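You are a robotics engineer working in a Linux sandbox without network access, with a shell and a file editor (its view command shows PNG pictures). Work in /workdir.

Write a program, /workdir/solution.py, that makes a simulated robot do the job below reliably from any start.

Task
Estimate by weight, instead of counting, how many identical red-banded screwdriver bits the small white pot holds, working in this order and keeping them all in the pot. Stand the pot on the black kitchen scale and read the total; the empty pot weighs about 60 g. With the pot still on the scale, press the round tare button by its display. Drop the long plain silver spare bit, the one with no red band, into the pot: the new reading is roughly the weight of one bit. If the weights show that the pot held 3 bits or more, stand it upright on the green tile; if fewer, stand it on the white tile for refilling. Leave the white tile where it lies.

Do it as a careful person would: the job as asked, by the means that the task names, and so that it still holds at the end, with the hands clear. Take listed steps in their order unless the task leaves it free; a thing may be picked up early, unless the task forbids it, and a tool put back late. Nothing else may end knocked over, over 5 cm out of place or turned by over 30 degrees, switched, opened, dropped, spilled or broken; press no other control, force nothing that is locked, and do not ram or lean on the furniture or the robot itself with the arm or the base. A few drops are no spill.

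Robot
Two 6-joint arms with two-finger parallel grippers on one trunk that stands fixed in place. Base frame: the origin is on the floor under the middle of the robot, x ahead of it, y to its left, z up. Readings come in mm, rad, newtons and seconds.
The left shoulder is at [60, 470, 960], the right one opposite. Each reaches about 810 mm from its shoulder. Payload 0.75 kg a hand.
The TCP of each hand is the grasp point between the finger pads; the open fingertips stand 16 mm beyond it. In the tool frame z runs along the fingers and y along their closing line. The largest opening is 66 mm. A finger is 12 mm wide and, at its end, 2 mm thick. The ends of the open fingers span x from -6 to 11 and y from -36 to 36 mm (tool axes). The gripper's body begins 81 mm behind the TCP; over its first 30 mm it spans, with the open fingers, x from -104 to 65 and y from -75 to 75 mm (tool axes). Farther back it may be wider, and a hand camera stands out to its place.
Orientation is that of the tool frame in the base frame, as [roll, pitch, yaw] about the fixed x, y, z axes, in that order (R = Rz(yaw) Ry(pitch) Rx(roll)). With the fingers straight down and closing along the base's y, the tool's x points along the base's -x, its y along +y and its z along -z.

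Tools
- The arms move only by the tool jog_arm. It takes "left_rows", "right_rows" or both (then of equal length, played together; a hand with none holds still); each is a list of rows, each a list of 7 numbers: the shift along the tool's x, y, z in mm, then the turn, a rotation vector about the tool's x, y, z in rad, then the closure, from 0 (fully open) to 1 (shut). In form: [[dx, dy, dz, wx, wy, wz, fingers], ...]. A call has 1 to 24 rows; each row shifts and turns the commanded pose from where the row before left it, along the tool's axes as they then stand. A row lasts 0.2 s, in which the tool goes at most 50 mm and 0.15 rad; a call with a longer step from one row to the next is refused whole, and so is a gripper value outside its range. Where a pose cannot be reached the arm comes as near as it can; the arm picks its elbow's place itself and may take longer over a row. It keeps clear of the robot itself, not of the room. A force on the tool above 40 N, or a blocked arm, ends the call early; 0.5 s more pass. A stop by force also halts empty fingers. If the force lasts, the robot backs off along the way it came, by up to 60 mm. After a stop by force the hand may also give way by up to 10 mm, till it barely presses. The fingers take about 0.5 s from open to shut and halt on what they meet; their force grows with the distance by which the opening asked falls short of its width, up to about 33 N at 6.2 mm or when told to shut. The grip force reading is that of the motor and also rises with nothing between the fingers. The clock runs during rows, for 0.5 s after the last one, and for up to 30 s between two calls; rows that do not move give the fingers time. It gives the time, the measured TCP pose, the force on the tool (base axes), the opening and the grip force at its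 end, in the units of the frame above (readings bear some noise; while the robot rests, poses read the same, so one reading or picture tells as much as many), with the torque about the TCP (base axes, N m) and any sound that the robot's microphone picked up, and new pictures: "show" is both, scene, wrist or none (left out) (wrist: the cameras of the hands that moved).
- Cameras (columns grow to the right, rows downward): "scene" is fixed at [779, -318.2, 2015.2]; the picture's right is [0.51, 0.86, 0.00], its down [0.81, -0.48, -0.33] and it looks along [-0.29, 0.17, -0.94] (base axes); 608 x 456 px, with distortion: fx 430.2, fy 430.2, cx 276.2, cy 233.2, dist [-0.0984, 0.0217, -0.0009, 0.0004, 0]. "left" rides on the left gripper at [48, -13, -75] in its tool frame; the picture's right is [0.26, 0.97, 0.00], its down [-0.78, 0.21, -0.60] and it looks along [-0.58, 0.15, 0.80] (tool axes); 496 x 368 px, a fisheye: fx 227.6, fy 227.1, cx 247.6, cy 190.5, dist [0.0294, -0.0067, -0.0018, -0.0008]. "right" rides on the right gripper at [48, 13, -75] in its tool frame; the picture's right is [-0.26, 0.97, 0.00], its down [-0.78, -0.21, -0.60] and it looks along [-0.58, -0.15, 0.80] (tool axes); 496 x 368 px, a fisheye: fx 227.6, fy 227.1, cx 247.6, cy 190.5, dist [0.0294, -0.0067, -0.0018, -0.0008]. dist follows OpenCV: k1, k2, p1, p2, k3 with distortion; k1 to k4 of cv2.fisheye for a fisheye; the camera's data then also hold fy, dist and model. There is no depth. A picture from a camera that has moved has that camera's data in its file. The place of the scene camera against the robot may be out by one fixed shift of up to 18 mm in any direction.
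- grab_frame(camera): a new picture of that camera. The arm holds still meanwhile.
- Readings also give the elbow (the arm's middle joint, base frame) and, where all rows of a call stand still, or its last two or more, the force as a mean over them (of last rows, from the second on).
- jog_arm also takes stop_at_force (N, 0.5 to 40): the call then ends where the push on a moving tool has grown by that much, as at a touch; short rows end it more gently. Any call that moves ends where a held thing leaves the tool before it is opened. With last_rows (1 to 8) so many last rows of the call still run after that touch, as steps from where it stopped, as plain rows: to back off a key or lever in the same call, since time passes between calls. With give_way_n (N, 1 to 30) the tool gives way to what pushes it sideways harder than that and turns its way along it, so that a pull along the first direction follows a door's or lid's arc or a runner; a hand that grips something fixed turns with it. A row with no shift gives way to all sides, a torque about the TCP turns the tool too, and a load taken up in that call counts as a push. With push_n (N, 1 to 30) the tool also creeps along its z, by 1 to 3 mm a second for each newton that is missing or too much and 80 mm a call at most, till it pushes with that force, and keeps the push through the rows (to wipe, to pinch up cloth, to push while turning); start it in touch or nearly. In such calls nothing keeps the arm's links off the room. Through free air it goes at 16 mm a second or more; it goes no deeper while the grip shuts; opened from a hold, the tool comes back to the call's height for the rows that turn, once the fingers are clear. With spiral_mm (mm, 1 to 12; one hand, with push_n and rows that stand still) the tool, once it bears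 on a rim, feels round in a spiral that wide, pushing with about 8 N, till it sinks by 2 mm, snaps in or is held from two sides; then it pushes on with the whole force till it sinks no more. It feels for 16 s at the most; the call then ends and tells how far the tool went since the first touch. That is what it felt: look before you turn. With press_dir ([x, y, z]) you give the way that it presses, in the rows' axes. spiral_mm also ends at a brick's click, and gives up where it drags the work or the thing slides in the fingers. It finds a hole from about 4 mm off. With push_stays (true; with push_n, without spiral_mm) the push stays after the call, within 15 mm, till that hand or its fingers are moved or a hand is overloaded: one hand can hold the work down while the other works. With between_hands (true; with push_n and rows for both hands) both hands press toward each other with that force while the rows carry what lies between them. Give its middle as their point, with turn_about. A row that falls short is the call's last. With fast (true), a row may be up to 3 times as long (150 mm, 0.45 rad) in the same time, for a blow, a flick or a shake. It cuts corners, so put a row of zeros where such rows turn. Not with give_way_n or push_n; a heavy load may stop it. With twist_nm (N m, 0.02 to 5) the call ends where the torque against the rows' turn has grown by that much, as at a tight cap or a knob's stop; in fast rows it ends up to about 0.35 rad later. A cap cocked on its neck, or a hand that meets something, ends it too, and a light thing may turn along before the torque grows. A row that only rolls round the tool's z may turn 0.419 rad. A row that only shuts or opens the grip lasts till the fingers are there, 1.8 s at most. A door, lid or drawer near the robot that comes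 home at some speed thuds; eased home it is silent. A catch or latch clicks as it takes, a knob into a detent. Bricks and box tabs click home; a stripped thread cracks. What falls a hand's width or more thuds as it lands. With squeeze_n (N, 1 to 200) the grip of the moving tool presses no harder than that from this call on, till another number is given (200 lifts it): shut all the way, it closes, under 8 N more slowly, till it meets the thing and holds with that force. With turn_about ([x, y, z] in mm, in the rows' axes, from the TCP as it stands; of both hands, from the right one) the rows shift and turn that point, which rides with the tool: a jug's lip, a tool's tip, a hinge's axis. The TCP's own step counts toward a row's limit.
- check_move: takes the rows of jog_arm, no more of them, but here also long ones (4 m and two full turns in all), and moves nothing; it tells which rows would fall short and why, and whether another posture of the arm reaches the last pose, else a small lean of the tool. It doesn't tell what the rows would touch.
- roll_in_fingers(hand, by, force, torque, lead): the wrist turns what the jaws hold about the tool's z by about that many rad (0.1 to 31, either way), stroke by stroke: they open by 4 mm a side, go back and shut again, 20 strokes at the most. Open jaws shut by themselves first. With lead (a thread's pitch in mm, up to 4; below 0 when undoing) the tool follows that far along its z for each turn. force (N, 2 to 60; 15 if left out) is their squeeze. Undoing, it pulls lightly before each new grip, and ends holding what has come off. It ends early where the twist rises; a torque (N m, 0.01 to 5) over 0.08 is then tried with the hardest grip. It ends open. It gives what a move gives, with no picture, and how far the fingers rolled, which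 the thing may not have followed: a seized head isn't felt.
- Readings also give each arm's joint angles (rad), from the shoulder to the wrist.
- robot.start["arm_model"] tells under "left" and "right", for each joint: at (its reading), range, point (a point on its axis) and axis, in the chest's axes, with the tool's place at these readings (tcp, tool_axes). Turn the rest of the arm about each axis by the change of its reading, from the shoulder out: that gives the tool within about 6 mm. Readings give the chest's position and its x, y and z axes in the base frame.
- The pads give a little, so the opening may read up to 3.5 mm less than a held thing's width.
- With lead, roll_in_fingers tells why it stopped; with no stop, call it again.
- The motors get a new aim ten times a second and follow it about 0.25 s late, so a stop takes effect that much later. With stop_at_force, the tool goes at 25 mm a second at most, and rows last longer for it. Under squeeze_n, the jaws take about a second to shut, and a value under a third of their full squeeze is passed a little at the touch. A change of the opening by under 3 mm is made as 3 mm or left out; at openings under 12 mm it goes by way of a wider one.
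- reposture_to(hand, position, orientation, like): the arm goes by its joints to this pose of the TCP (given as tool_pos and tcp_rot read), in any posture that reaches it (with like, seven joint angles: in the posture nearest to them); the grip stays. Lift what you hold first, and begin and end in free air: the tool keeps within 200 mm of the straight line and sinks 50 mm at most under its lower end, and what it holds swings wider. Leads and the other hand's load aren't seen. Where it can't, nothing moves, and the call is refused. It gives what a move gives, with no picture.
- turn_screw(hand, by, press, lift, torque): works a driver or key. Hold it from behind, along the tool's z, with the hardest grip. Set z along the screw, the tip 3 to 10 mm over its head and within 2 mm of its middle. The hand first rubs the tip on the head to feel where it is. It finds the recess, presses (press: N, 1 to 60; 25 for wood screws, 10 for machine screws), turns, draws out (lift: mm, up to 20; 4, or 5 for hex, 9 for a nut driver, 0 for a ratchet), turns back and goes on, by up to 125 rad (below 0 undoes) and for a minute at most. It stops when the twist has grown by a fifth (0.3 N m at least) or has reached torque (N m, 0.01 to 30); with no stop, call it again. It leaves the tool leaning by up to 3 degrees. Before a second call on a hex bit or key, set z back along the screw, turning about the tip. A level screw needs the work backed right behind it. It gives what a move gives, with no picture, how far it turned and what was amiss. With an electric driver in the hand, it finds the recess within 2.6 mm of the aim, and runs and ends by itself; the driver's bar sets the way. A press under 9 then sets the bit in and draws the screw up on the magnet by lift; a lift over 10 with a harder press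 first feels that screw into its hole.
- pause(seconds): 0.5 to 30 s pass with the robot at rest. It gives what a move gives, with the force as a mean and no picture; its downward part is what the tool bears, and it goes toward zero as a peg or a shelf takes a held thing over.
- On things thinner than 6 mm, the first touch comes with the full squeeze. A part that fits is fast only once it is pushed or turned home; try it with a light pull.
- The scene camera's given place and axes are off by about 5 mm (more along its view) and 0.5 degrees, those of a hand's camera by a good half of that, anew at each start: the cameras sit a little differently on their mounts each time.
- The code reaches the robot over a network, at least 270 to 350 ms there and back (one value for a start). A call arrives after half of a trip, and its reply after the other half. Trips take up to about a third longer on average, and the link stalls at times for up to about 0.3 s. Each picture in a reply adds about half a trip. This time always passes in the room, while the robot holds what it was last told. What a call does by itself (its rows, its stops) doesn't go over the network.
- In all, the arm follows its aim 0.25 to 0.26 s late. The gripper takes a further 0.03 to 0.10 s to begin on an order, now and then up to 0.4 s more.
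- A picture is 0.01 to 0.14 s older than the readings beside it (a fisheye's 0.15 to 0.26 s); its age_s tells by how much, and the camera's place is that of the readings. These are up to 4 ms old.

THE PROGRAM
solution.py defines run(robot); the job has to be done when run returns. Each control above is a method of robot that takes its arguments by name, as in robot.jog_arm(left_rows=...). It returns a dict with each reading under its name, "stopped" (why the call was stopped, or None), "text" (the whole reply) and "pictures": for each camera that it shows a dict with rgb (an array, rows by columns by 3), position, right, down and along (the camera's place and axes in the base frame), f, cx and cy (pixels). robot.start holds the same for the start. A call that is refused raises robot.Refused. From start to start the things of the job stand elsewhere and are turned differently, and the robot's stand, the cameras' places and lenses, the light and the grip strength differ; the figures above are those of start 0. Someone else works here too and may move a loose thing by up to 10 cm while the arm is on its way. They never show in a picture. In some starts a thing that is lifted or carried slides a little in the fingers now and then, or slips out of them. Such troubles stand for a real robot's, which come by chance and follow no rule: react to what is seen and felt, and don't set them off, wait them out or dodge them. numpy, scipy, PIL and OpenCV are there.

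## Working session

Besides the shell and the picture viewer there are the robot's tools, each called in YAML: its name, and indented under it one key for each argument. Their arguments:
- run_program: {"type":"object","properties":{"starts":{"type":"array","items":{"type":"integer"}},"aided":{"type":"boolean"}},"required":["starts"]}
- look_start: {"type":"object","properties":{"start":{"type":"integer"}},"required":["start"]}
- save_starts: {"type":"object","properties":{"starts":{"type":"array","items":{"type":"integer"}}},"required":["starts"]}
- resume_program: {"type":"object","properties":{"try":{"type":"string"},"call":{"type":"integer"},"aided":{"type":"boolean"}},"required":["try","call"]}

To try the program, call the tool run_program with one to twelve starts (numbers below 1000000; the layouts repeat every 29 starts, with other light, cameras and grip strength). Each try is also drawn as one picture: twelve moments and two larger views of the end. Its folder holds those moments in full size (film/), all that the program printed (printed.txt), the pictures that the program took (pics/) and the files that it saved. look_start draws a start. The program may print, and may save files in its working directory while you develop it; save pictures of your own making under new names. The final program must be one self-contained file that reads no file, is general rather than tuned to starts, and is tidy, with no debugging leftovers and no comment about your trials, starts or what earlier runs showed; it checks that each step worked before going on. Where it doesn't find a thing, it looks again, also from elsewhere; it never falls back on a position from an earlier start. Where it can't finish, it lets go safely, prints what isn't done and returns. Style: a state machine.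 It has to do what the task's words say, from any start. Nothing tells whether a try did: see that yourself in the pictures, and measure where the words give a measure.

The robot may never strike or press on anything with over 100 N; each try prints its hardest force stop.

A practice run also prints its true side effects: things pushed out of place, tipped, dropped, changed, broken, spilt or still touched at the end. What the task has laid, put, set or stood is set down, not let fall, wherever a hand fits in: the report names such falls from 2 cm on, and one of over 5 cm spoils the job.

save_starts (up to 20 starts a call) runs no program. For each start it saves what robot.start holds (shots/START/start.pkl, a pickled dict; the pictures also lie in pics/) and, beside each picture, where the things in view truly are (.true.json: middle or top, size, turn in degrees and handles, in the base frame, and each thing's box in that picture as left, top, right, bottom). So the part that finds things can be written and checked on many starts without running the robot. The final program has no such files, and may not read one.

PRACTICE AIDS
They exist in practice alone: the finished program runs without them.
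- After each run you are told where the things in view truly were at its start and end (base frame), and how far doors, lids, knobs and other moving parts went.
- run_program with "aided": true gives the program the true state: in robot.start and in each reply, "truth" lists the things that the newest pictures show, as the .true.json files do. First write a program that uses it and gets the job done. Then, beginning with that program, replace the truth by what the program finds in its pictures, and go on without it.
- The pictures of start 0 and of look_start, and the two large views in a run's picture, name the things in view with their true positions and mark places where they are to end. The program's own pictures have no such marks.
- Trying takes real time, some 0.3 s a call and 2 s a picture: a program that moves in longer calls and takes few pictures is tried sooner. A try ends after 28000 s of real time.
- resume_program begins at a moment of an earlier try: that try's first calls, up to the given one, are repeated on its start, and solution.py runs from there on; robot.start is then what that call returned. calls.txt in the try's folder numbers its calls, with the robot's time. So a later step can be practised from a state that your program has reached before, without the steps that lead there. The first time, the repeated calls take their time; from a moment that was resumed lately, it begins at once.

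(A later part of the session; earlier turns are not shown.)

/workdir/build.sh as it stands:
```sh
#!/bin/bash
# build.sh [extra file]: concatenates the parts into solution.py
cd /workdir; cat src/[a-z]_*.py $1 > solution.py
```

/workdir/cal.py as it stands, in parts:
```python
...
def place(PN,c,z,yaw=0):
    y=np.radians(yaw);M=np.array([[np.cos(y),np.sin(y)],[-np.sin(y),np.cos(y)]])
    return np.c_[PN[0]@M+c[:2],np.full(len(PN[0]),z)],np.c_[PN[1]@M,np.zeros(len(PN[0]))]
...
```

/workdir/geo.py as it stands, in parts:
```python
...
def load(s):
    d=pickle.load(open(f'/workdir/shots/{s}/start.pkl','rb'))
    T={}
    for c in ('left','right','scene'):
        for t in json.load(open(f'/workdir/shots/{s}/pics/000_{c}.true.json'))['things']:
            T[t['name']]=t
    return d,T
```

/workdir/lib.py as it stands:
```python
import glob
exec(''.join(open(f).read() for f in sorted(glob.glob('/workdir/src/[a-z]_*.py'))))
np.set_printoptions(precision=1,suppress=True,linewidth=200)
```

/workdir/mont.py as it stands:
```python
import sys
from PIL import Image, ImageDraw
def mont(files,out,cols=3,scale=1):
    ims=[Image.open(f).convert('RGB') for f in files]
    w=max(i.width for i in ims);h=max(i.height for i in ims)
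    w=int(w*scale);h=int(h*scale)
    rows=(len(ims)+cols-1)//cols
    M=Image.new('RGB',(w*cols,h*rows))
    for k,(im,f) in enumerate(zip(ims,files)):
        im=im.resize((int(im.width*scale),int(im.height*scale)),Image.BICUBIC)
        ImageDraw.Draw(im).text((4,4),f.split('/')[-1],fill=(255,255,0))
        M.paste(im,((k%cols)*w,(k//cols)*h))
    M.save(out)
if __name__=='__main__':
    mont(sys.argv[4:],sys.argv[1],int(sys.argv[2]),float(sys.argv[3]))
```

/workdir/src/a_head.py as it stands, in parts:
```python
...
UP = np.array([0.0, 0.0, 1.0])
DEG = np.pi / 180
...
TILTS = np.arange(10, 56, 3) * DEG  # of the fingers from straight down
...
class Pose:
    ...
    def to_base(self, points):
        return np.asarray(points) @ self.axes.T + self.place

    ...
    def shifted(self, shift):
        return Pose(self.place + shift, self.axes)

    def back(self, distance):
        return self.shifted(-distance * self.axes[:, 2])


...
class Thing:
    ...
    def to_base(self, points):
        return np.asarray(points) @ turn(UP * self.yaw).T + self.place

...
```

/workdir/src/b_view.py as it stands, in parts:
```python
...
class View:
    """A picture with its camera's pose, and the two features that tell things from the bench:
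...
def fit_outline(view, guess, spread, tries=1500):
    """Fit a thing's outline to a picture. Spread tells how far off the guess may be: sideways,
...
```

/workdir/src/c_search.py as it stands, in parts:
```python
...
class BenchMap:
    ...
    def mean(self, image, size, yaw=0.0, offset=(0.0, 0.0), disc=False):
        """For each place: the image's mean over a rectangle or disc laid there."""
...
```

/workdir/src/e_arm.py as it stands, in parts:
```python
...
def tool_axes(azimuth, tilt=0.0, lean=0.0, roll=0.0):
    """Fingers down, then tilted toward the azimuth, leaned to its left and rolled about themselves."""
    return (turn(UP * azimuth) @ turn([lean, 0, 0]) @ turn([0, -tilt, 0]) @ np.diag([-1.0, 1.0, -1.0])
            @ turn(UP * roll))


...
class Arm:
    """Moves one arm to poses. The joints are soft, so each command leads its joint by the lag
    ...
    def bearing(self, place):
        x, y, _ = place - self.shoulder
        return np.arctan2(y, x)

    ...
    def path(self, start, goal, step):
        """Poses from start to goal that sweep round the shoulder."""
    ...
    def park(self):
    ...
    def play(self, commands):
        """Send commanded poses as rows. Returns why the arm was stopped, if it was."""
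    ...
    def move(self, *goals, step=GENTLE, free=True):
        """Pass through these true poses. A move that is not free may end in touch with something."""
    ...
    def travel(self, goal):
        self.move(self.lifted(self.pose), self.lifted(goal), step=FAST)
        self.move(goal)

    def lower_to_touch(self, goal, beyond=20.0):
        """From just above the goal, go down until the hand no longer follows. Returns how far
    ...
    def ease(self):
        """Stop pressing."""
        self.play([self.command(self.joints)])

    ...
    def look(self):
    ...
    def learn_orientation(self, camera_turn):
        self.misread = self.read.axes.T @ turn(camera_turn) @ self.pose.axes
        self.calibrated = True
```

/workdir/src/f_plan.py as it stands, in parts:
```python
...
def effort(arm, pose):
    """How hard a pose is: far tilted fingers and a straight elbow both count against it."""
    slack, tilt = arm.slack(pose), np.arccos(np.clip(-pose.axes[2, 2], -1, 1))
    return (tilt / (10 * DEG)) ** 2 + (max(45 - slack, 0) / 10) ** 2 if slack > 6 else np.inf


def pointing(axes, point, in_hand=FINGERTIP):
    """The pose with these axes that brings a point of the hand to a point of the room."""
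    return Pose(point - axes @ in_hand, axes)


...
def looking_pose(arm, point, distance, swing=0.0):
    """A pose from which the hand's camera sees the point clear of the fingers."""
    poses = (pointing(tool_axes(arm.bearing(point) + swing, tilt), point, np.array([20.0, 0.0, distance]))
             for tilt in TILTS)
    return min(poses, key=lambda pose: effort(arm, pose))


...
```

```bash
cd /workdir; cat runs/005_start1/printed.txt | cut -c1-190 | head -150
```

```text
[ 303.5 -540.4 1114.6] [ 304.2  539.8 1114.2]
   mv r [571.7 -55.2 993.9] err [1.3 0.9 0.9] elbow 0.86 F 26 w 66.0 [0 0 1 1 1 0] [ 0.6  4.3 -9.  -3.   1.1  0.9]
   mv r [571.7 -55.2 993.9] err [0.1 0.6 1.3] elbow 0.86 F 31 w 66.0 [0 1 0 0 1 0] [ 1.3 -0.7 -1.2 -1.  -0.7  0.8]
FIT calib scale sup 1.00 0.94 vs true [ 0.9  3.2 -3.2] yaw -0.1 cam [ 0.1 -0.5  2. ] step [ 0.9  3.2 -3.2] 0
effort 17.452806032144515 40.0
   mv r [ 523.7 -251.2  990. ] err [-1.1  1.   0.3] elbow 1.78 F 17 w 66.0 [1 1 0 0 1 1] [ 3.5 -2.  -1.  -7.8  1.7  6.5]
   mv r [ 537.9 -242.6  970.5] err [-3.3 -2.8 -1.9] elbow 1.76 F 13 w 66.0 [1 0 1 0 1 1] [ 0.  -2.   3.1  0.9  3.3  1.1]
FIT far pot sup 0.97 1.00 vs true [-1.8  2.4 -1.7] yaw 0.0 cam [-0.3  1.1 -0.1] step [-1.8  2.4 -1.7] 0
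   mv r [ 558.1 -227.   938.3] err [ 0. -1. -1.] elbow 1.68 F 14 w 42.0 [0 0 1 1 1 0] [ 0.1 -1.3  3.7 -5.2  4.4  0.2]
FIT near pot sup 0.94 0.90 vs true [-1.1  2.4 -1.2] yaw 0.0 cam [-0.3  1.  -0. ] step [0.7 0.  0.5] 0
   mv r [ 583.5 -211.7  904.5] err [-0.4  0.2  0.6] elbow 1.58 F 15 w 42.0 [0 0 1 0 1 0] [ 1.  -2.4  2.7 -3.3  8.3  4.4]
FIT at pot sup 0.91 0.79 vs true [-0.5  2.4 -0.5] yaw 0.0 cam [-0.3  0.8 -0. ] step [ 0.6 -0.1  0.7] 0
grip 5.3 26.8 [-7.0, -4.7, 3.9]
FIT gripped pot sup 0.87 0.58 vs true [-1.   2.4  0.2] yaw 1.0 cam [-0.2  2.4  0.4] step [-1.5  1.1  0.7] 2
   mv r [ 583.9 -210.9  939.5] err [-1.3  0.  -4. ] elbow 1.54 F 11 w 5.3 [0 1 1 1 0 0] [ 1.4  2.   4.5 -2.5  2.7  4.4]
FIT lifted pot sup 0.88 0.58 vs true [-0.6  2.2  0.1] yaw 1.0 cam [-0.1  1.9  0.2] step [-0.3 -0.2  0.1] 1
w 5.3
   mv r [572.7 -12.7 939.4] err [-0.2  0.1 -2.7] elbow 0.78 F 30 w 5.3 [0 0 1 1 0 0] [  1.8  -4.6  17.2  -2.1 -10.5   3.3]
FIT over pot sup 0.79 0.58 vs true [-0.6  1.7 -0.2] yaw -16.0 cam [-0.3  1.2  0. ] step [-0.4  0.3 -0.6] 1
FIT target scale sup 0.94 0.36 vs true [-0.3  2.1 -2.9] yaw -0.1 cam [-0.  -0.1  0. ] step [-1.2 -1.1  0.3] 0
   mv r [572.7 -12.7 928.1] err [-0.5  0.8 -4.5] elbow 0.79 F 6 w 5.2 [0 0 0 0 1 1] [ 2.4  1.8 -1.8 -0.6  7.2  4.5]
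   mv r [572.7 -12.7 928.1] err [-0.6  1.  -4.3] elbow 0.80 F 18 w 5.2 [0 1 0 1 1 1] [ 3.4  7.2 -0.4  0.4  3.3 -1.1]
   mv r [572.7 -12.7 928.1] err [0.1 1.8 7.8] elbow 0.77 F 10 w 5.2 [0 1 1 1 0 0] [ 4.5  6.3 -0.9  2.   3.4 -1.2]
   mv r [572.7 -12.7 928.1] err [-0.7 -0.4  1.1] elbow 0.80 F 34 w 5.2 [0 1 0 1 1 0] [ 4.3  0.6  8.2  4.1 -1.2 -5.4]
   mv r [572.7 -12.7 920.1] err [ 0.9 -0.7  2.8] elbow 0.81 F 15 w 5.0 [0 0 0 1 1 0] [ 4.3  1.8  8.2  4.1 -1.2 -5.4]
   mv r [572.7 -12.7 915.1] err [2.3 0.1 7.8] elbow 0.81 F 9 w 5.0 [0 0 0 1 1 1] [ 4.3  1.8  8.2  4.1 -1.2 -1.1]
touch -2.7553485049082838
   mv r [554.2 -36.2 961.5] err [-0.2  0.2  4.6] elbow 1.00 F 27 w 42.1 [1 1 0 0 1 1] [-0.3 -4.7  6.5  2.3  1.  -3.7]
   mv r [539.3 -52.4 993.3] err [1.2 1.1 1.6] elbow 1.09 F 25 w 66.0 [1 1 0 0 0 1] [ 0.8 -2.6  0.4 -1.5  2.2 -0.8]
FIT placed pot sup 0.91 1.00 vs true [-1.9  1.3 -2.2] yaw -17.0 cam [-0.5  0.9 -0. ] step [-0.9  0.3 -2.1] 0
off [ 4.1 -1.3  3.2]
   mv r [537.5 -24.6 990. ] err [ 1.4 -2.5 -1.2] elbow 1.28 F 23 w 66.0 [0 1 0 1 1 0] [ 1.2 -3.1  3.6  0.2  0.7 -5.2]
   mv r [588.6  23.1 935.4] err [ 0.4 -0.1  2.7] elbow 0.83 F 27 w 66.0 [0 0 1 0 0 1] [-0.3 -0.1 -3.8  5.8  4.7 -7.5]
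FIT total scale sup 0.96 0.57 vs true [-1.5  2.6 -1.5] yaw -0.0 cam [ 0.3  0.1 -0.2] step [-1.2  0.5  1.5] 0
   mv r [ 300.  -540.8 1120. ] err [-0.6 -0.3  1.2] elbow 1.72 F 12 w 66.0 [1 1 0 1 0 1] [ 2.4 -5.8  2.4 -3.6  5.5 -1.9]
   mv l [566.3  31.8 990. ] err [-0.6  0.   0.3] elbow 0.88 F 28 w 66.0 [0 0 1 1 1 0] [ 1.9 -3.1  5.5 -6.6 -3.9  5.6]
   mv l [566.9  31.2 989. ] err [ 0.6 -0.4  1.1] elbow 0.86 F 31 w 66.0 [1 0 1 0 0 1] [ 0.3  0.2 -3.8 -1.9  6.1  4.5]
FIT calib scale sup 0.83 0.94 vs true [-0.3 -2.   1.2] yaw -0.1 cam [0.3 1.3 0.9] step [ 1.2 -4.6  2.7] 0
   mv l [574.   82.7 990. ] err [-0.6 -0.2 -2.6] elbow 1.04 F 30 w 66.0 [1 1 0 0 1 1] [ 1.5  4.3 -3.1 -3.6  2.2  3.6]
   mv l [598.9  64.  948.6] err [ 0.2  0.5 -1.3] elbow 0.89 F 28 w 66.0 [1 0 1 0 1 1] [-0.4  1.2 -2.6  1.9  1.5 -1.3]
FIT total scale sup 0.98 0.76 vs true [ 0.7 -1.8  1.6] yaw 0.1 cam [-0.  -0.3 -0.4] step [1.  0.2 0.4] 0
   mv l [525.1  81.9 990. ] err [1.5 0.4 0.3] elbow 1.08 F 27 w 66.0 [0 1 0 1 0 0] [ 0.4  4.4 -2.6 -7.6  0.9  4.1]
   mv l [544.4  65.8 942.6] err [ 0.6 -1.6  0.4] elbow 1.01 F 26 w 66.0 [0 0 1 1 1 0] [ 1.7  3.4 -6.  -8.2 -1.8  5. ]
FIT button scale sup 0.89 0.58 vs true [-0.5 -1.7  1.5] yaw 0.2 cam [-0.  -0.3 -0.1] step [-1.2  0.2 -0.1] 0
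   mv l [561.   50.8 918.4] err [-0.8 -0.6 -0.1] elbow 0.87 F 31 w 0.0 [0 0 1 1 0 0] [  2.4   6.6 -13.3  -6.2   9.9   7.7]
   mv l [561.   50.8 906.4] err [-0.1 -1.   4.3] elbow 0.89 F 9 w 0.0 [0 0 0 1 1 1] [ 2.7  4.2 -9.6 -3.3  4.7 -0.1]
   mv l [561.   50.8 906.4] err [-0.6  0.2 -1.6] elbow 0.91 F 10 w 0.0 [0 0 0 1 1 1] [ 2.9  2.6 -1.9 -3.  -1.6  1.7]
   mv l [561.   50.8 898.4] err [ 0.  -0.7  2.6] elbow 0.92 F 8 w 0.0 [0 0 0 1 1 1] [ 2.9  2.6 -1.9 -3.  -1.6  1.7]
   mv l [561.   50.8 893.4] err [ 0.8 -1.   6.2] elbow 0.92 F 11 w 0.0 [0 0 0 1 1 1] [ 2.9  2.6 -1.9 -3.  -1.6  1.7]
touch -1.2139783496010068
FIT pressing scale sup 0.87 0.12 vs true [ 0.5 -1.4  1.3] yaw 0.3 cam [-0.  -0.  -0.1] step [ 1.   0.3 -0.2] 0
{'name': 'kitchen scale tare button', 'centre': [565.0, 50.0, 877.0], 'handles': [[565.0, 50.0, 878.0]], 'moves': 'slides', 'axis': [0.0, 0.0, -1.0], 'now': 2.0, 'shut_open': [0.0, 2.0]}
   mv l [561.   50.8 923.4] err [-1.   0.4 -1.2] elbow 0.88 F 9 w 0.0 [0 1 1 1 0 1] [ 4.2  0.1 -1.8 -7.1  2.3  6.3]
   mv l [574.3  83.3 990. ] err [-0.6  0.8 -6.3] elbow 1.04 F 8 w 66.0 [1 0 0 0 1 1] [-0.7 10.6 -4.1  1.6  7.5  0.5]
   mv l [599.2  64.6 948.7] err [ 1.5 -0.   8.6] elbow 0.89 F 30 w 66.0 [1 0 1 0 1 0] [-2.   0.4 -0.6  2.5 -0.1 -0.4]
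FIT tared scale sup 0.98 0.74 vs true [ 0.9 -1.9  1.7] yaw 0.3 cam [-0.1 -0.3 -0. ] step [ 0.3 -0.5  0.4] 0
   mv l [ 300.   540.2 1120. ] err [ 1.2 -2.3 -2.3] elbow 1.74 F 15 w 66.0 [1 1 0 1 0 1] [ 4.   2.1  0.9 -3.9 -1.8  5.4]
   mv r [ 550.2 -342.9  990. ] err [ 0.4 -1.7 -0.4] elbow 1.01 F 17 w 66.0 [0 0 1 0 0 1] [-1.1  2.  -6.2  0.5  8.3  0.9]
   mv r [ 550.2 -342.9  955. ] err [-0.3 -0.1  0.4] elbow 1.12 F 5 w 66.0 [0 0 0 0 1 1] [ 0.7  0.8  3.4 -4.1  0.9  0.1]
FIT far bit sup 0.53 1.00 vs true [ 1.   1.6 -0. ] yaw -1.6 cam [-0.   0.   0.1] step [ 1.   1.6 -0. ] 1
   mv r [ 551.3 -341.4  900. ] err [-0.6  0.9  1.3] elbow 1.23 F 7 w 30.0 [0 0 0 0 1 0] [ 1.2 -1.   2.5 -0.8  4.  -4.5]
FIT near bit sup 0.00 1.00 vs true [-50.  -70.4  -0. ] yaw 1.4 cam [-0.  0.  0.] step [0. 0. 0.] 1
   mv r [ 551.3 -341.4  885. ] err [ 0.   0.1 -0.2] elbow 1.25 F 7 w 30.0 [0 0 0 1 1 0] [ 2.  -1.2  3.4 -5.4  2.7  3.9]
   mv r [ 551.3 -341.4  875. ] err [-0.4  0.   1. ] elbow 1.27 F 9 w 30.1 [0 0 0 0 1 1] [ 2.  -1.2  3.4 -0.8  2.7  0.1]
   mv r [ 551.3 -341.4  870. ] err [-0.1 -0.1  5.8] elbow 1.27 F 16 w 29.8 [0 0 0 0 1 1] [ 2.  -1.2  3.4 -0.8  2.7  0.1]
touch -0.8468585040872085
FIT at bit sup 0.00 1.00 vs true [-50.  -70.4  -0. ] yaw 1.4 cam [0. 0. 0.] step [0. 0. 0.] 1
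grip 0.0
   mv r [ 551.2 -341.7  966. ] err [-0.9  0.5 -3.1] elbow 1.08 F 9 w 0.0 [0 1 1 0 0 1] [ 3.6 -4.2 -0.  -1.8  4.8  3.5]
w 0.0
gap 4.898115323184138
   mv r [598.9 -39.1 974.3] err [-0.1 -1.9 -0.3] elbow 0.70 F 27 w 0.0 [0 0 1 1 1 0] [ 1.4 -7.4 11.9 -3.7 -2.   0.3]
FIT with bit pot sup 0.92 0.98 vs true [-1.5  0.9 -1.2] yaw -15.0 cam [-0.9  1.2 -0. ] step [4.4 8.5 1. ] 0
   mv r [603.3 -30.5 975.3] err [1.6 1.1 0.3] elbow 0.54 F 27 w 0.0 [0 0 1 1 0 0] [ 1.  -1.8  3.  -3.1  1.4 -0. ]
   mv r [603.3 -30.5 930.3] err [-0.4 -0.4 -1.4] elbow 0.73 F 34 w 0.0 [0 1 0 1 1 0] [ 1.2 -5.6  9.5 -4.6 -5.6  0.3]
FIT bit in pot sup 0.76 0.66 vs true [-0.9  2.  -0.5] yaw -15.0 cam [-0.3  1.3 -0. ] step [0.6 1.1 0.7] 0
   mv r [603.3 -30.5 970.3] err [-0.6  0.8  0.1] elbow 0.58 F 32 w 18.0 [0 0 1 0 0 1] [ 2.5 -2.1  3.6 -2.1  0.6  5.1]
   mv r [542.  -24.2 990. ] err [ 1.4  0.7 -0.5] elbow 1.24 F 24 w 66.0 [0 1 0 1 1 0] [  2.9   0.6  -1.8 -11.    3.6   7.3]
   mv r [589.   19.3 940. ] err [-0.1  0.5  0.1] elbow 0.84 F 28 w 66.0 [0 0 1 0 0 1] [ 4.2 -0.5  0.  -7.9  3.3  7.7]
FIT bit scale sup 0.96 0.56 vs true [-1.1  2.8 -1.4] yaw 0.3 cam [ 0.4  0.  -0. ] step [-2.   4.6 -3. ] 0
   mv r [ 300.  -540.8 1120. ] err [-1.1  2.  -0.5] elbow 1.73 F 6 w 66.0 [1 1 0 1 0 1] [ 3.3 -4.5  3.9 -4.7  2.   1.8]
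   mv l [570.9  88.5 990. ] err [ 1.1  1.4 -0.3] elbow 1.09 F 15 w 66.0 [0 0 1 1 1 0] [ 2.2 -0.4  2.5 -5.1 -4.3  5.7]
   mv l [597.4  68.7 946.1] err [0.7 0.3 1.6] elbow 0.92 F 28 w 66.0 [0 0 1 1 1 1] [ 1.7  0.  -2.9 -6.7  0.3  2.4]
FIT bit scale sup 0.99 0.75 vs true [ 1.  -1.9  1.5] yaw 0.3 cam [ 0.  -0.2 -0.1] step [ 2.1 -4.6  2.9] 0
   mv l [597.4 171.5 990. ] err [ 0.2  3.  -0.6] elbow 1.02 F 26 w 66.0 [1 0 1 1 0 0] [-0.1 -2.1  1.6 -5.6 -1.   2.8]
   mv l [612.4 163.2 957.7] err [ 0.   1.  -0.6] elbow 0.98 F 25 w 66.0 [0 0 1 1 1 0] [ 0.5 -5.4  9.7 -5.6 -6.6  3.6]
FIT tile green tile sup 1.00 0.90 vs true [-0.3 -0.2  1.7] yaw 0.3 cam [ 0.4 -0.1 -0.2] step [-0.3 -0.2  1.7] 0
effort 33.116346430997226 52.0
   mv l [525.7  23.7 990. ] err [-1.   0.5 -2.7] elbow 1.34 F 8 w 66.0 [0 0 0 0 1 1] [ 1.3 -3.7  0.7 -9.4  0.4  8.5]
   mv l [538.5   6.6 973.4] err [ 1.3 -0.1  1.8] elbow 1.24 F 22 w 66.0 [0 0 1 1 1 0] [ 0.6 -4.1  8.3 -3.3 -4.   2.7]
FIT far pot sup 0.82 1.00 vs true [0.6 3.5 3.7] yaw -15.0 cam [ 0.5  0.6 -0. ] step [1.5 1.5 4.2] 0
   mv l [559.  -17.4 953.1] err [ 0.3 -0.4  0.6] elbow 1.06 F 27 w 42.0 [0 0 1 1 0 0] [ 1.8 -5.1 11.1 -6.1 -9.1  3.8]
FIT near pot sup 0.85 0.91 vs true [0.1 2.2 4.1] yaw -15.0 cam [0.3 0.6 0.1] step [-0.5 -1.3  0.4] 0
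   mv l [579.9 -47.  925.9] err [0.7 0.5 0.1] elbow 0.76 F 34 w 42.0 [0 0 1 1 0 0] [ 0.1 -1.8  2.2 -6.5  0.6  3.2]
FIT at pot sup 0.86 0.71 vs true [-0.5  0.5  4.5] yaw -15.0 cam [0.2 0.5 0.1] step [-0.6 -1.7  0.4] 0
grip 7.8 27.2 [0.8, -0.8, 5.3]
FIT gripped pot sup 0.71 0.52 vs true [ 0.8 -0.4  5.5] yaw -27.0 cam [-0.6  1.9 -2. ] step [-2.7  2.1  0.1] 2
   mv l [580.7 -47.6 943. ] err [ 0.1 -0.4 -3.5] elbow 0.71 F 12 w 6.1 [0 1 1 1 0 0] [  1.5  10.4  -7.9 -17.5   8.4  19. ]
FIT lifted pot sup 0.71 0.57 vs true [-2.   2.8  9.3] yaw -20.0 cam [4.2 3.  1. ] step [ 2.1 -0.4 -0.7] 6
w 6.1
   mv l [616.2 121.5 939.2] err [-0.8 -0.9  0.4] elbow 1.26 F 26 w 6.1 [1 1 0 1 1 0] [-0.9 10.   0.1 -1.1 -0.4 -0.9]
FIT over pot sup 0.69 0.58 vs true [-0.8  2.5  5.5] yaw -34.0 cam [ 1.1  1.  -0.3] step [0.  0.8 0.1] 1
FIT target green tile sup 1.00 0.42 vs true [-0.3  1.3  3.3] yaw 0.6 cam [-0.5  0.1 -0.7] step [-0.   1.5  1.6] 0
   mv l [616.2 121.5 922.9] err [ 0.  -0.1 -2.9] elbow 1.28 F 6 w 6.1 [1 0 0 0 1 1] [-1.7  2.5 -0.5 -2.4 -0.2  2.5]
   mv l [616.2 121.5 922.9] err [ 0.5  1.1 -0.6] elbow 1.28 F 19 w 6.1 [1 1 0 1 1 0] [-2.1  9.3  3.6 -6.6 -6.7  8.4]
   mv l [616.2 121.5 914.9] err [0.2 0.2 2.8] elbow 1.28 F 7 w 6.1 [1 0 0 0 1 1] [-2.1  2.5  3.6 -2.4 -6.7  2.5]
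   mv l [616.2 121.5 909.9] err [ 1.3 -0.2  7.5] elbow 1.29 F 10 w 6.1 [1 0 0 0 1 1] [-2.1  2.5  3.6 -2.4 -6.7  2.5]
touch -2.529815412651601
   mv l [588.5 143.9 951.7] err [ 1.2 -2.8  6.6] elbow 1.44 F 22 w 42.1 [1 1 0 0 0 1] [ 0.5  6.4 -5.2 -2.3  8.2  2.3]
   mv l [569.6 157.3 981.9] err [ 0.  -0.3  1. ] elbow 1.54 F 21 w 66.0 [1 1 0 0 0 1] [ 2.1  4.3 -2.1 -6.1  0.4  3.6]
FIT placed pot sup 0.67 1.00 vs true [-2.6  3.7  4.6] yaw -32.0 cam [ 0.   0.8 -0.2] step [-1.7  2.4  0.3] 0
off [ 2.3 -1.8 -1.7]
FIT tile after green tile sup 0.98 0.53 vs true [0.7 3.6 3.7] yaw 0.8 cam [ 0.   0.1 -0.4] step [1.  2.3 0.3] 0
   mv l [574.9  82.7 990. ] err [-0.8  1.6 -1.8] elbow 1.05 F 27 w 66.0 [0 0 1 1 0 0] [-1.  -0.3  0.5 -0.3 -1.1 -0.1]
   mv l [599.7  64.1 949. ] err [ 0.6 -0.4  0.3] elbow 0.87 F 31 w 66.0 [0 0 1 1 0 0] [ -2.1   6.1 -13.9   4.9  11.   -6.7]
FIT empty scale sup 0.99 0.80 vs true [ 0.8 -1.8  1.4] yaw 0.3 cam [-0.  -0.2 -0.1] step [-0.2  0.  -0.1] 0
   mv l [ 300.   540.2 1120. ] err [-0.2  2.7 -0.4] elbow 1.74 F 15 w 66.0 [1 1 0 1 0 1] [-1.3  1.4  1.6 -2.3  3.5 -2.6]
Traceback (most recent call last):
  File "solution.py", line 732, in run
    finally: pickle.dump((robot.start,LOG),open('log.pkl','wb'))
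             ~~~~~~~~~~~^^^^^^^^^^^^^^^^^^^^^^^^^^^^^^^^^^^^^^^^
_pickle.PicklingError: Can't pickle <class '<run_path>.View'>: import of module '<run_path>' failed
```

View /workdir/runs/005_start1/film.png

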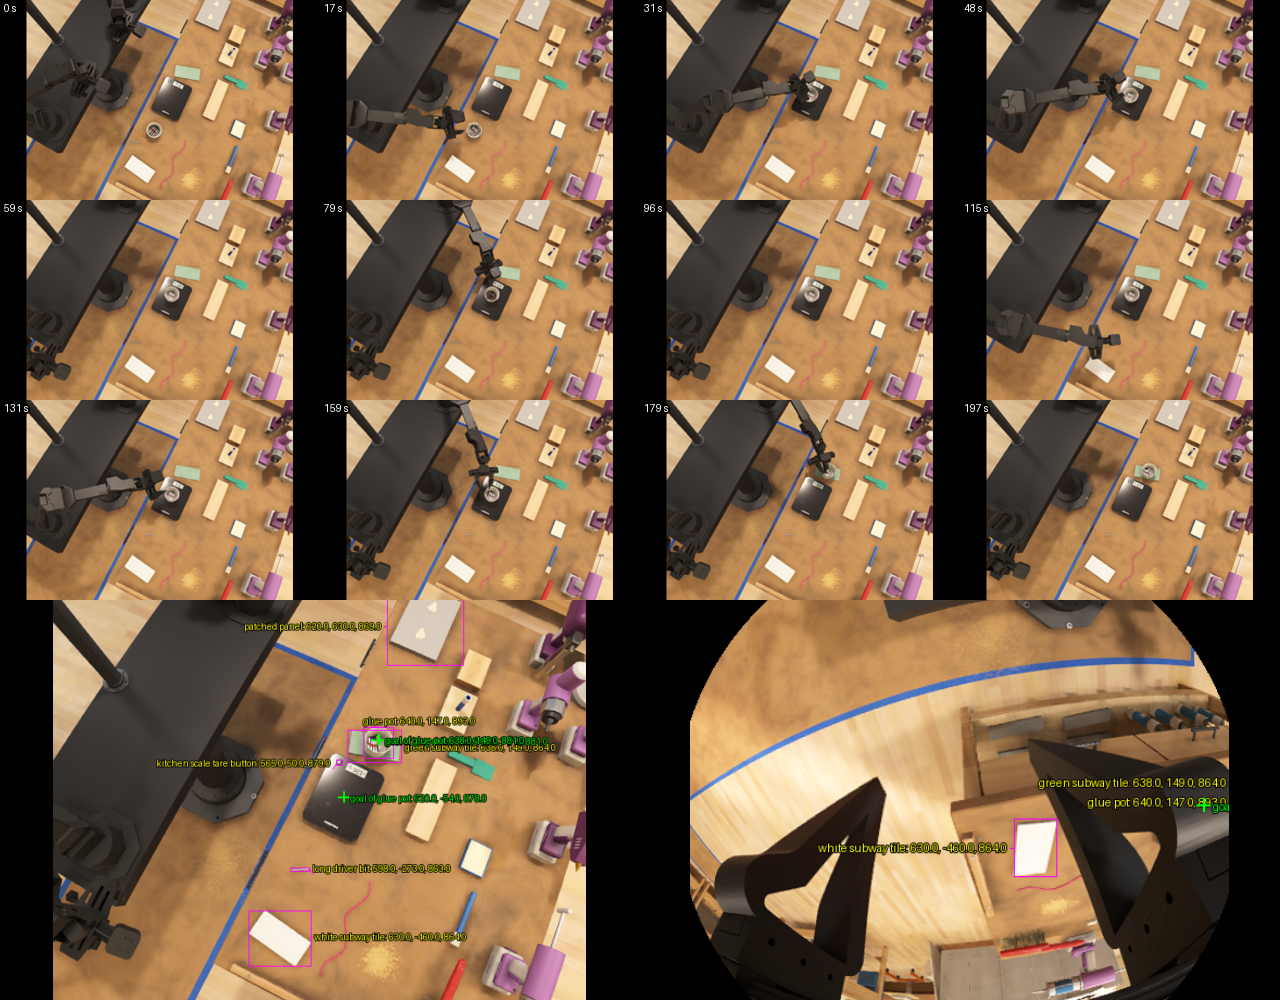

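```bash
cd /workdir; ls runs/005_start1/pics/*.png | wc -l; F=$(ls runs/005_start1/pics/*.png | grep -v scene | grep -v /000); python mont.py /tmp/a.png 4 0.8 $(echo "$F" | head -16);  python mont.py /tmp/b.png 4 0.8 $(echo "$F" | tail -n +17)
```

```text
38
```

View /tmp/a.png

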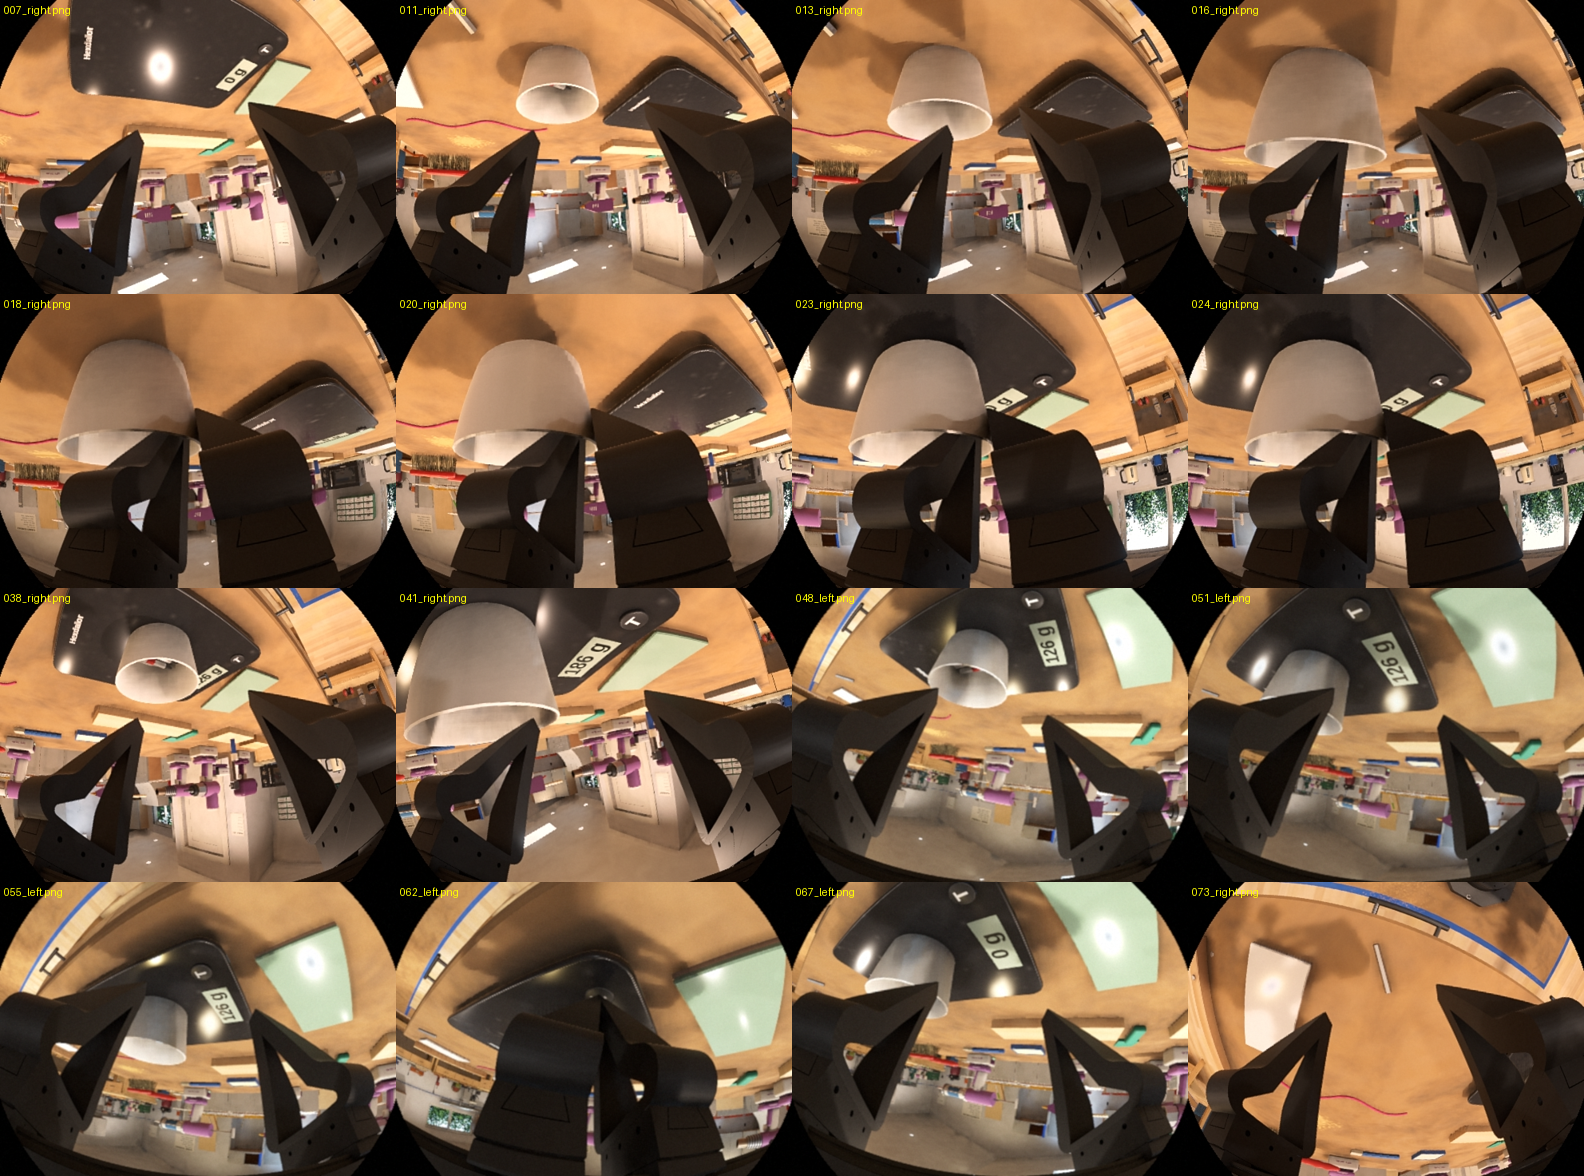

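View /tmp/b.png

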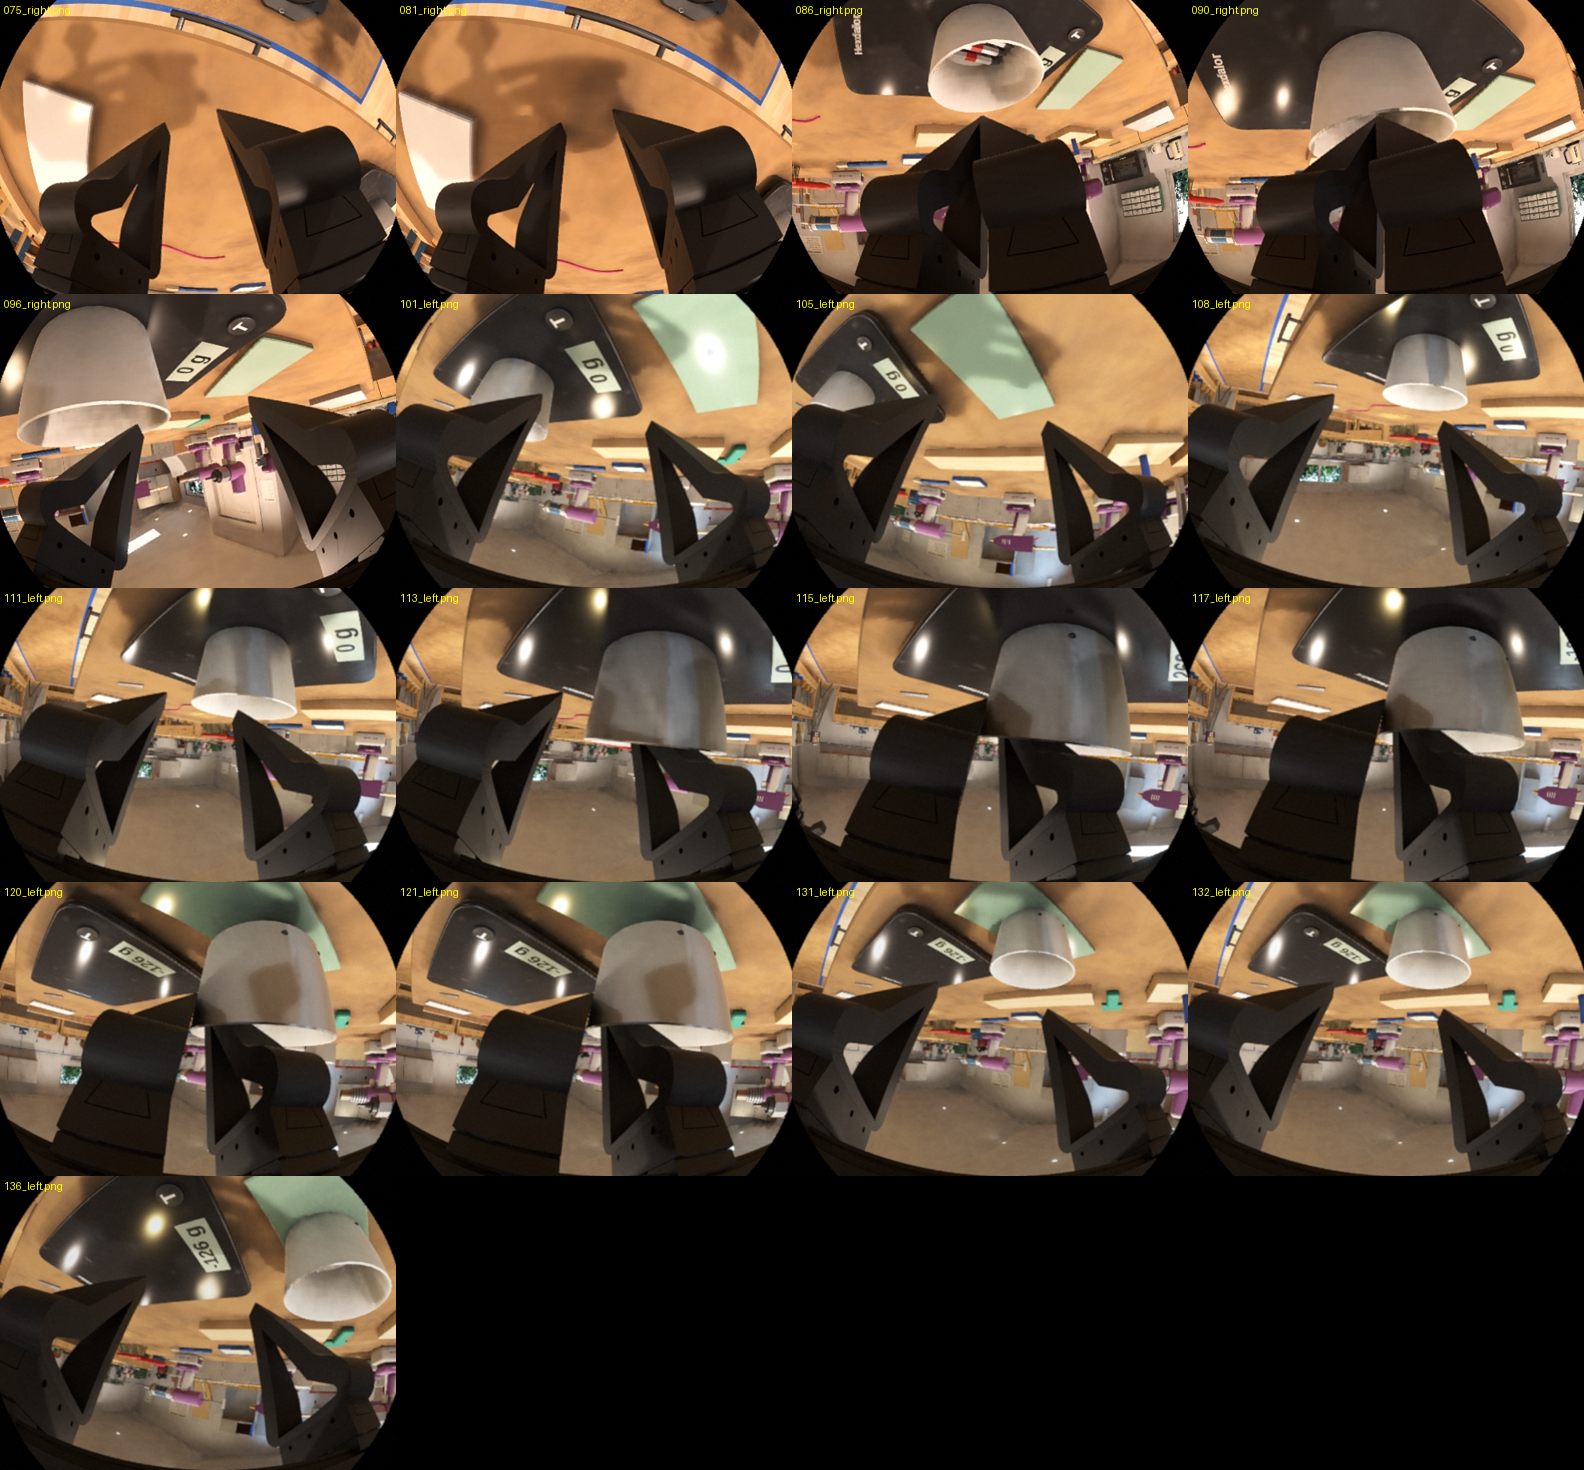

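View /tmp/a.png

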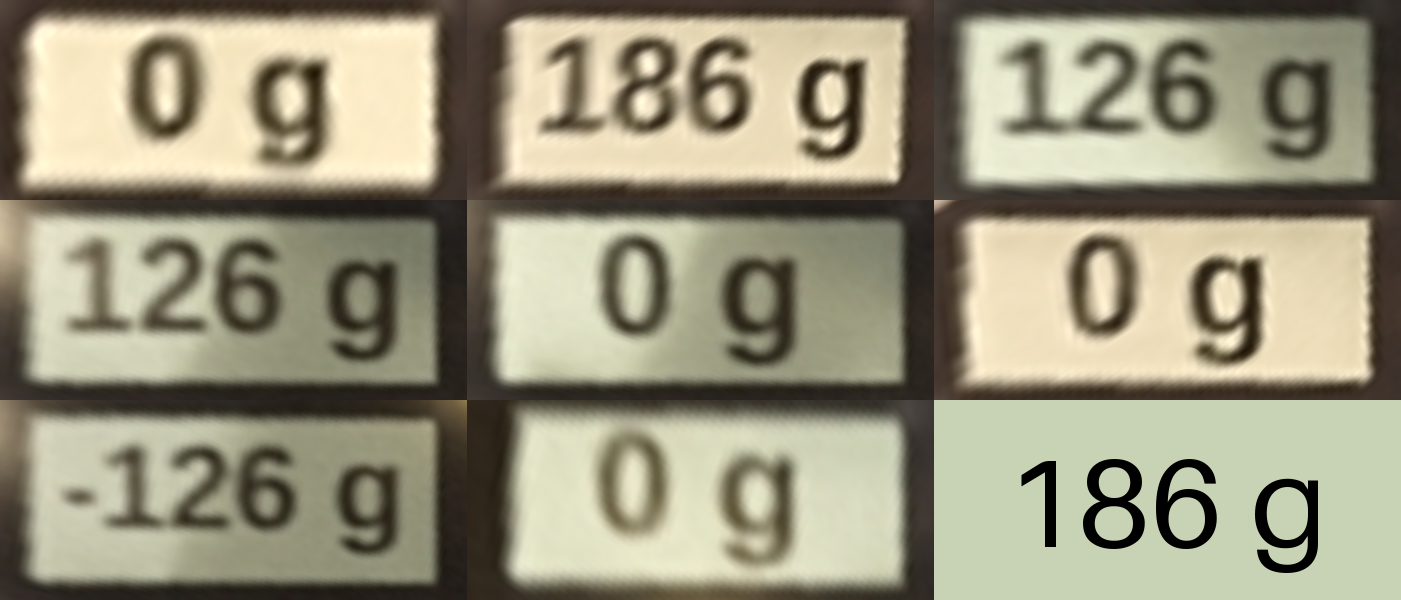

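```bash
cd /workdir; cat > /tmp/t.py <<'E'
import sys; sys.path.insert(0,'/workdir')
from lib import *
from geo import load
o=[]
for s in range(40):
    S,T=load(s); z=[]
    for h in('left','right'):
        g=S['pictures'][h]['rgb'].astype(np.float32).mean(2)[40:330,80:420]
        def gr(sg): 
            b=cv2.GaussianBlur(g,(0,0),sg) if sg else g
            return np.percentile(np.hypot(cv2.Sobel(b,-1,1,0),cv2.Sobel(b,-1,0,1)),99)
        z.append(gr(0)/gr(2))
    o.append((z,s))
for z,s in sorted(o): print(s,'%.2f %.2f'%tuple(z),end=' | ')
E
python /tmp/t.py
cat > dev/spy.py <<'E'
import pickle
np.set_printoptions(precision=1,suppress=True,linewidth=200)
N={'pot':'glue pot','scale':'kitchen scale','green tile':'green subway tile','white tile':'white subway tile','bit':'long driver bit'}
LOG=[]; TR={}
class Spy:
    def __init__(s,r): s.r=r; s.start=r.start; s.Refused=r.Refused; s.note(r.start)
    def note(s,r):
        for t in r.get('truth',[]): TR[t['name']]=t
        s.last=r; return r
    def __getattr__(s,n): return lambda **k: s.note(getattr(s.r,n)(**k))
def true(k):
    if N[k] not in TR: return None
    t=TR[N[k]]; return Thing(k,np.r_[t['centre'][:2],t['foot_top_z'][0]],(t['yaw']-(180 if k=='scale' else 0))*DEG)
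def plain(x):
    if isinstance(x,View): return ('View',dict(lens=x.lens,eye=x.eye,axes=x.axes,pivot=x.pivot,hidden=x.hidden>0))
    if isinstance(x,(Thing,Pose,Fit)): return (type(x).__name__,{k:plain(v) for k,v in vars(x).items()})
    return x
def keep(**k): LOG.append({a:plain(b) for a,b in k.items()})
E
cat > dev/exp4.py <<'E'
def run(robot):
    robot=Spy(robot)
    try: go(robot)
    finally: pickle.dump(LOG,open('log.pkl','wb'))
def go(robot):
    R,L=Arm(robot,'right'),Arm(robot,'left'); R.park();L.park(); robot.grab_frame(camera='scene')
    sc=true('scale'); rng=np.random.default_rng(int(sc.place[1])%1000)
    L.travel(looking_pose(L,sc.to_base([0,20,18]),130)); f=fit_outline(L.look(),sc,(12,6,1*DEG,4*DEG)); L.learn_orientation(f.camera_turn); sc=f.thing
    b=sc.to_base([10,28,18]); g=min((pointing(tool_axes(L.bearing(b)-25*DEG,t),b) for t in TILTS),key=lambda p:effort(L,p)); print(effort(L,g))
    L.opening=40.; L.travel(g.back(40)); L.move(g.shifted(8*UP)); print(L.lower_to_touch(g)); L.ease()
    base=L.aim
    for d in np.cumsum(rng.uniform(.3,1.0,26))-1:
        L.play([base.shifted(-d*UP)]); v=L.look(); keep(view=v,thing=sc)
    L.move(g.back(60)); L.park()
E
cat dev/spy.py dev/exp4.py > /tmp/x.py; ./build.sh /tmp/x.py
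cat >> lib.py <<'E'
import pickle
def unplain(x):
    if isinstance(x,tuple) and len(x)==2 and isinstance(x[0],str) and isinstance(x[1],dict):
        if x[0]=='View':
            d=x[1]; v=View(d['lens']); v.eye,v.axes,v.pivot,v.hidden=d['eye'],d['axes'],d['pivot'],d['hidden'].astype(np.float32); return v
        return globals()[x[0]](**{k:unplain(v) for k,v in x[1].items()})
    return x
def loadlog(d): return [{k:unplain(v) for k,v in e.items()} for e in pickle.load(open(f'/workdir/runs/{d}/log.pkl','rb'))]
E
```

```text
12 1.78 1.61 | 5 1.80 1.80 | 22 1.82 1.79 | 3 1.83 2.02 | 32 1.85 1.76 | 28 1.88 2.18 | 39 1.89 1.68 | 14 1.92 1.64 | 16 1.95 1.73 | 1 1.97 2.02 | 34 1.98 2.14 | 15 1.98 2.10 | 2 1.99 2.14 | 27 2.02 2.12 | 21 2.04 1.59 | 4 2.08 1.89 | 13 2.08 1.62 | 20 2.10 1.71 | 18 2.12 1.95 | 24 2.15 1.59 | 35 2.16 1.65 | 19 2.24 1.89 | 33 2.25 1.63 | 37 2.25 1.77 | 23 2.26 1.91 | 36 2.28 1.58 | 11 2.28 1.86 | 9 2.28 1.58 | 31 2.31 2.23 | 29 2.32 1.89 | 26 2.32 2.35 | 30 2.37 1.71 | 38 2.37 1.92 | 25 2.40 1.80 | 7 2.40 1.83 | 8 2.41 2.04 | 10 2.42 1.72 | 6 2.46 1.56 | 0 2.46 1.79 | 17 2.53 2.25 | 
```

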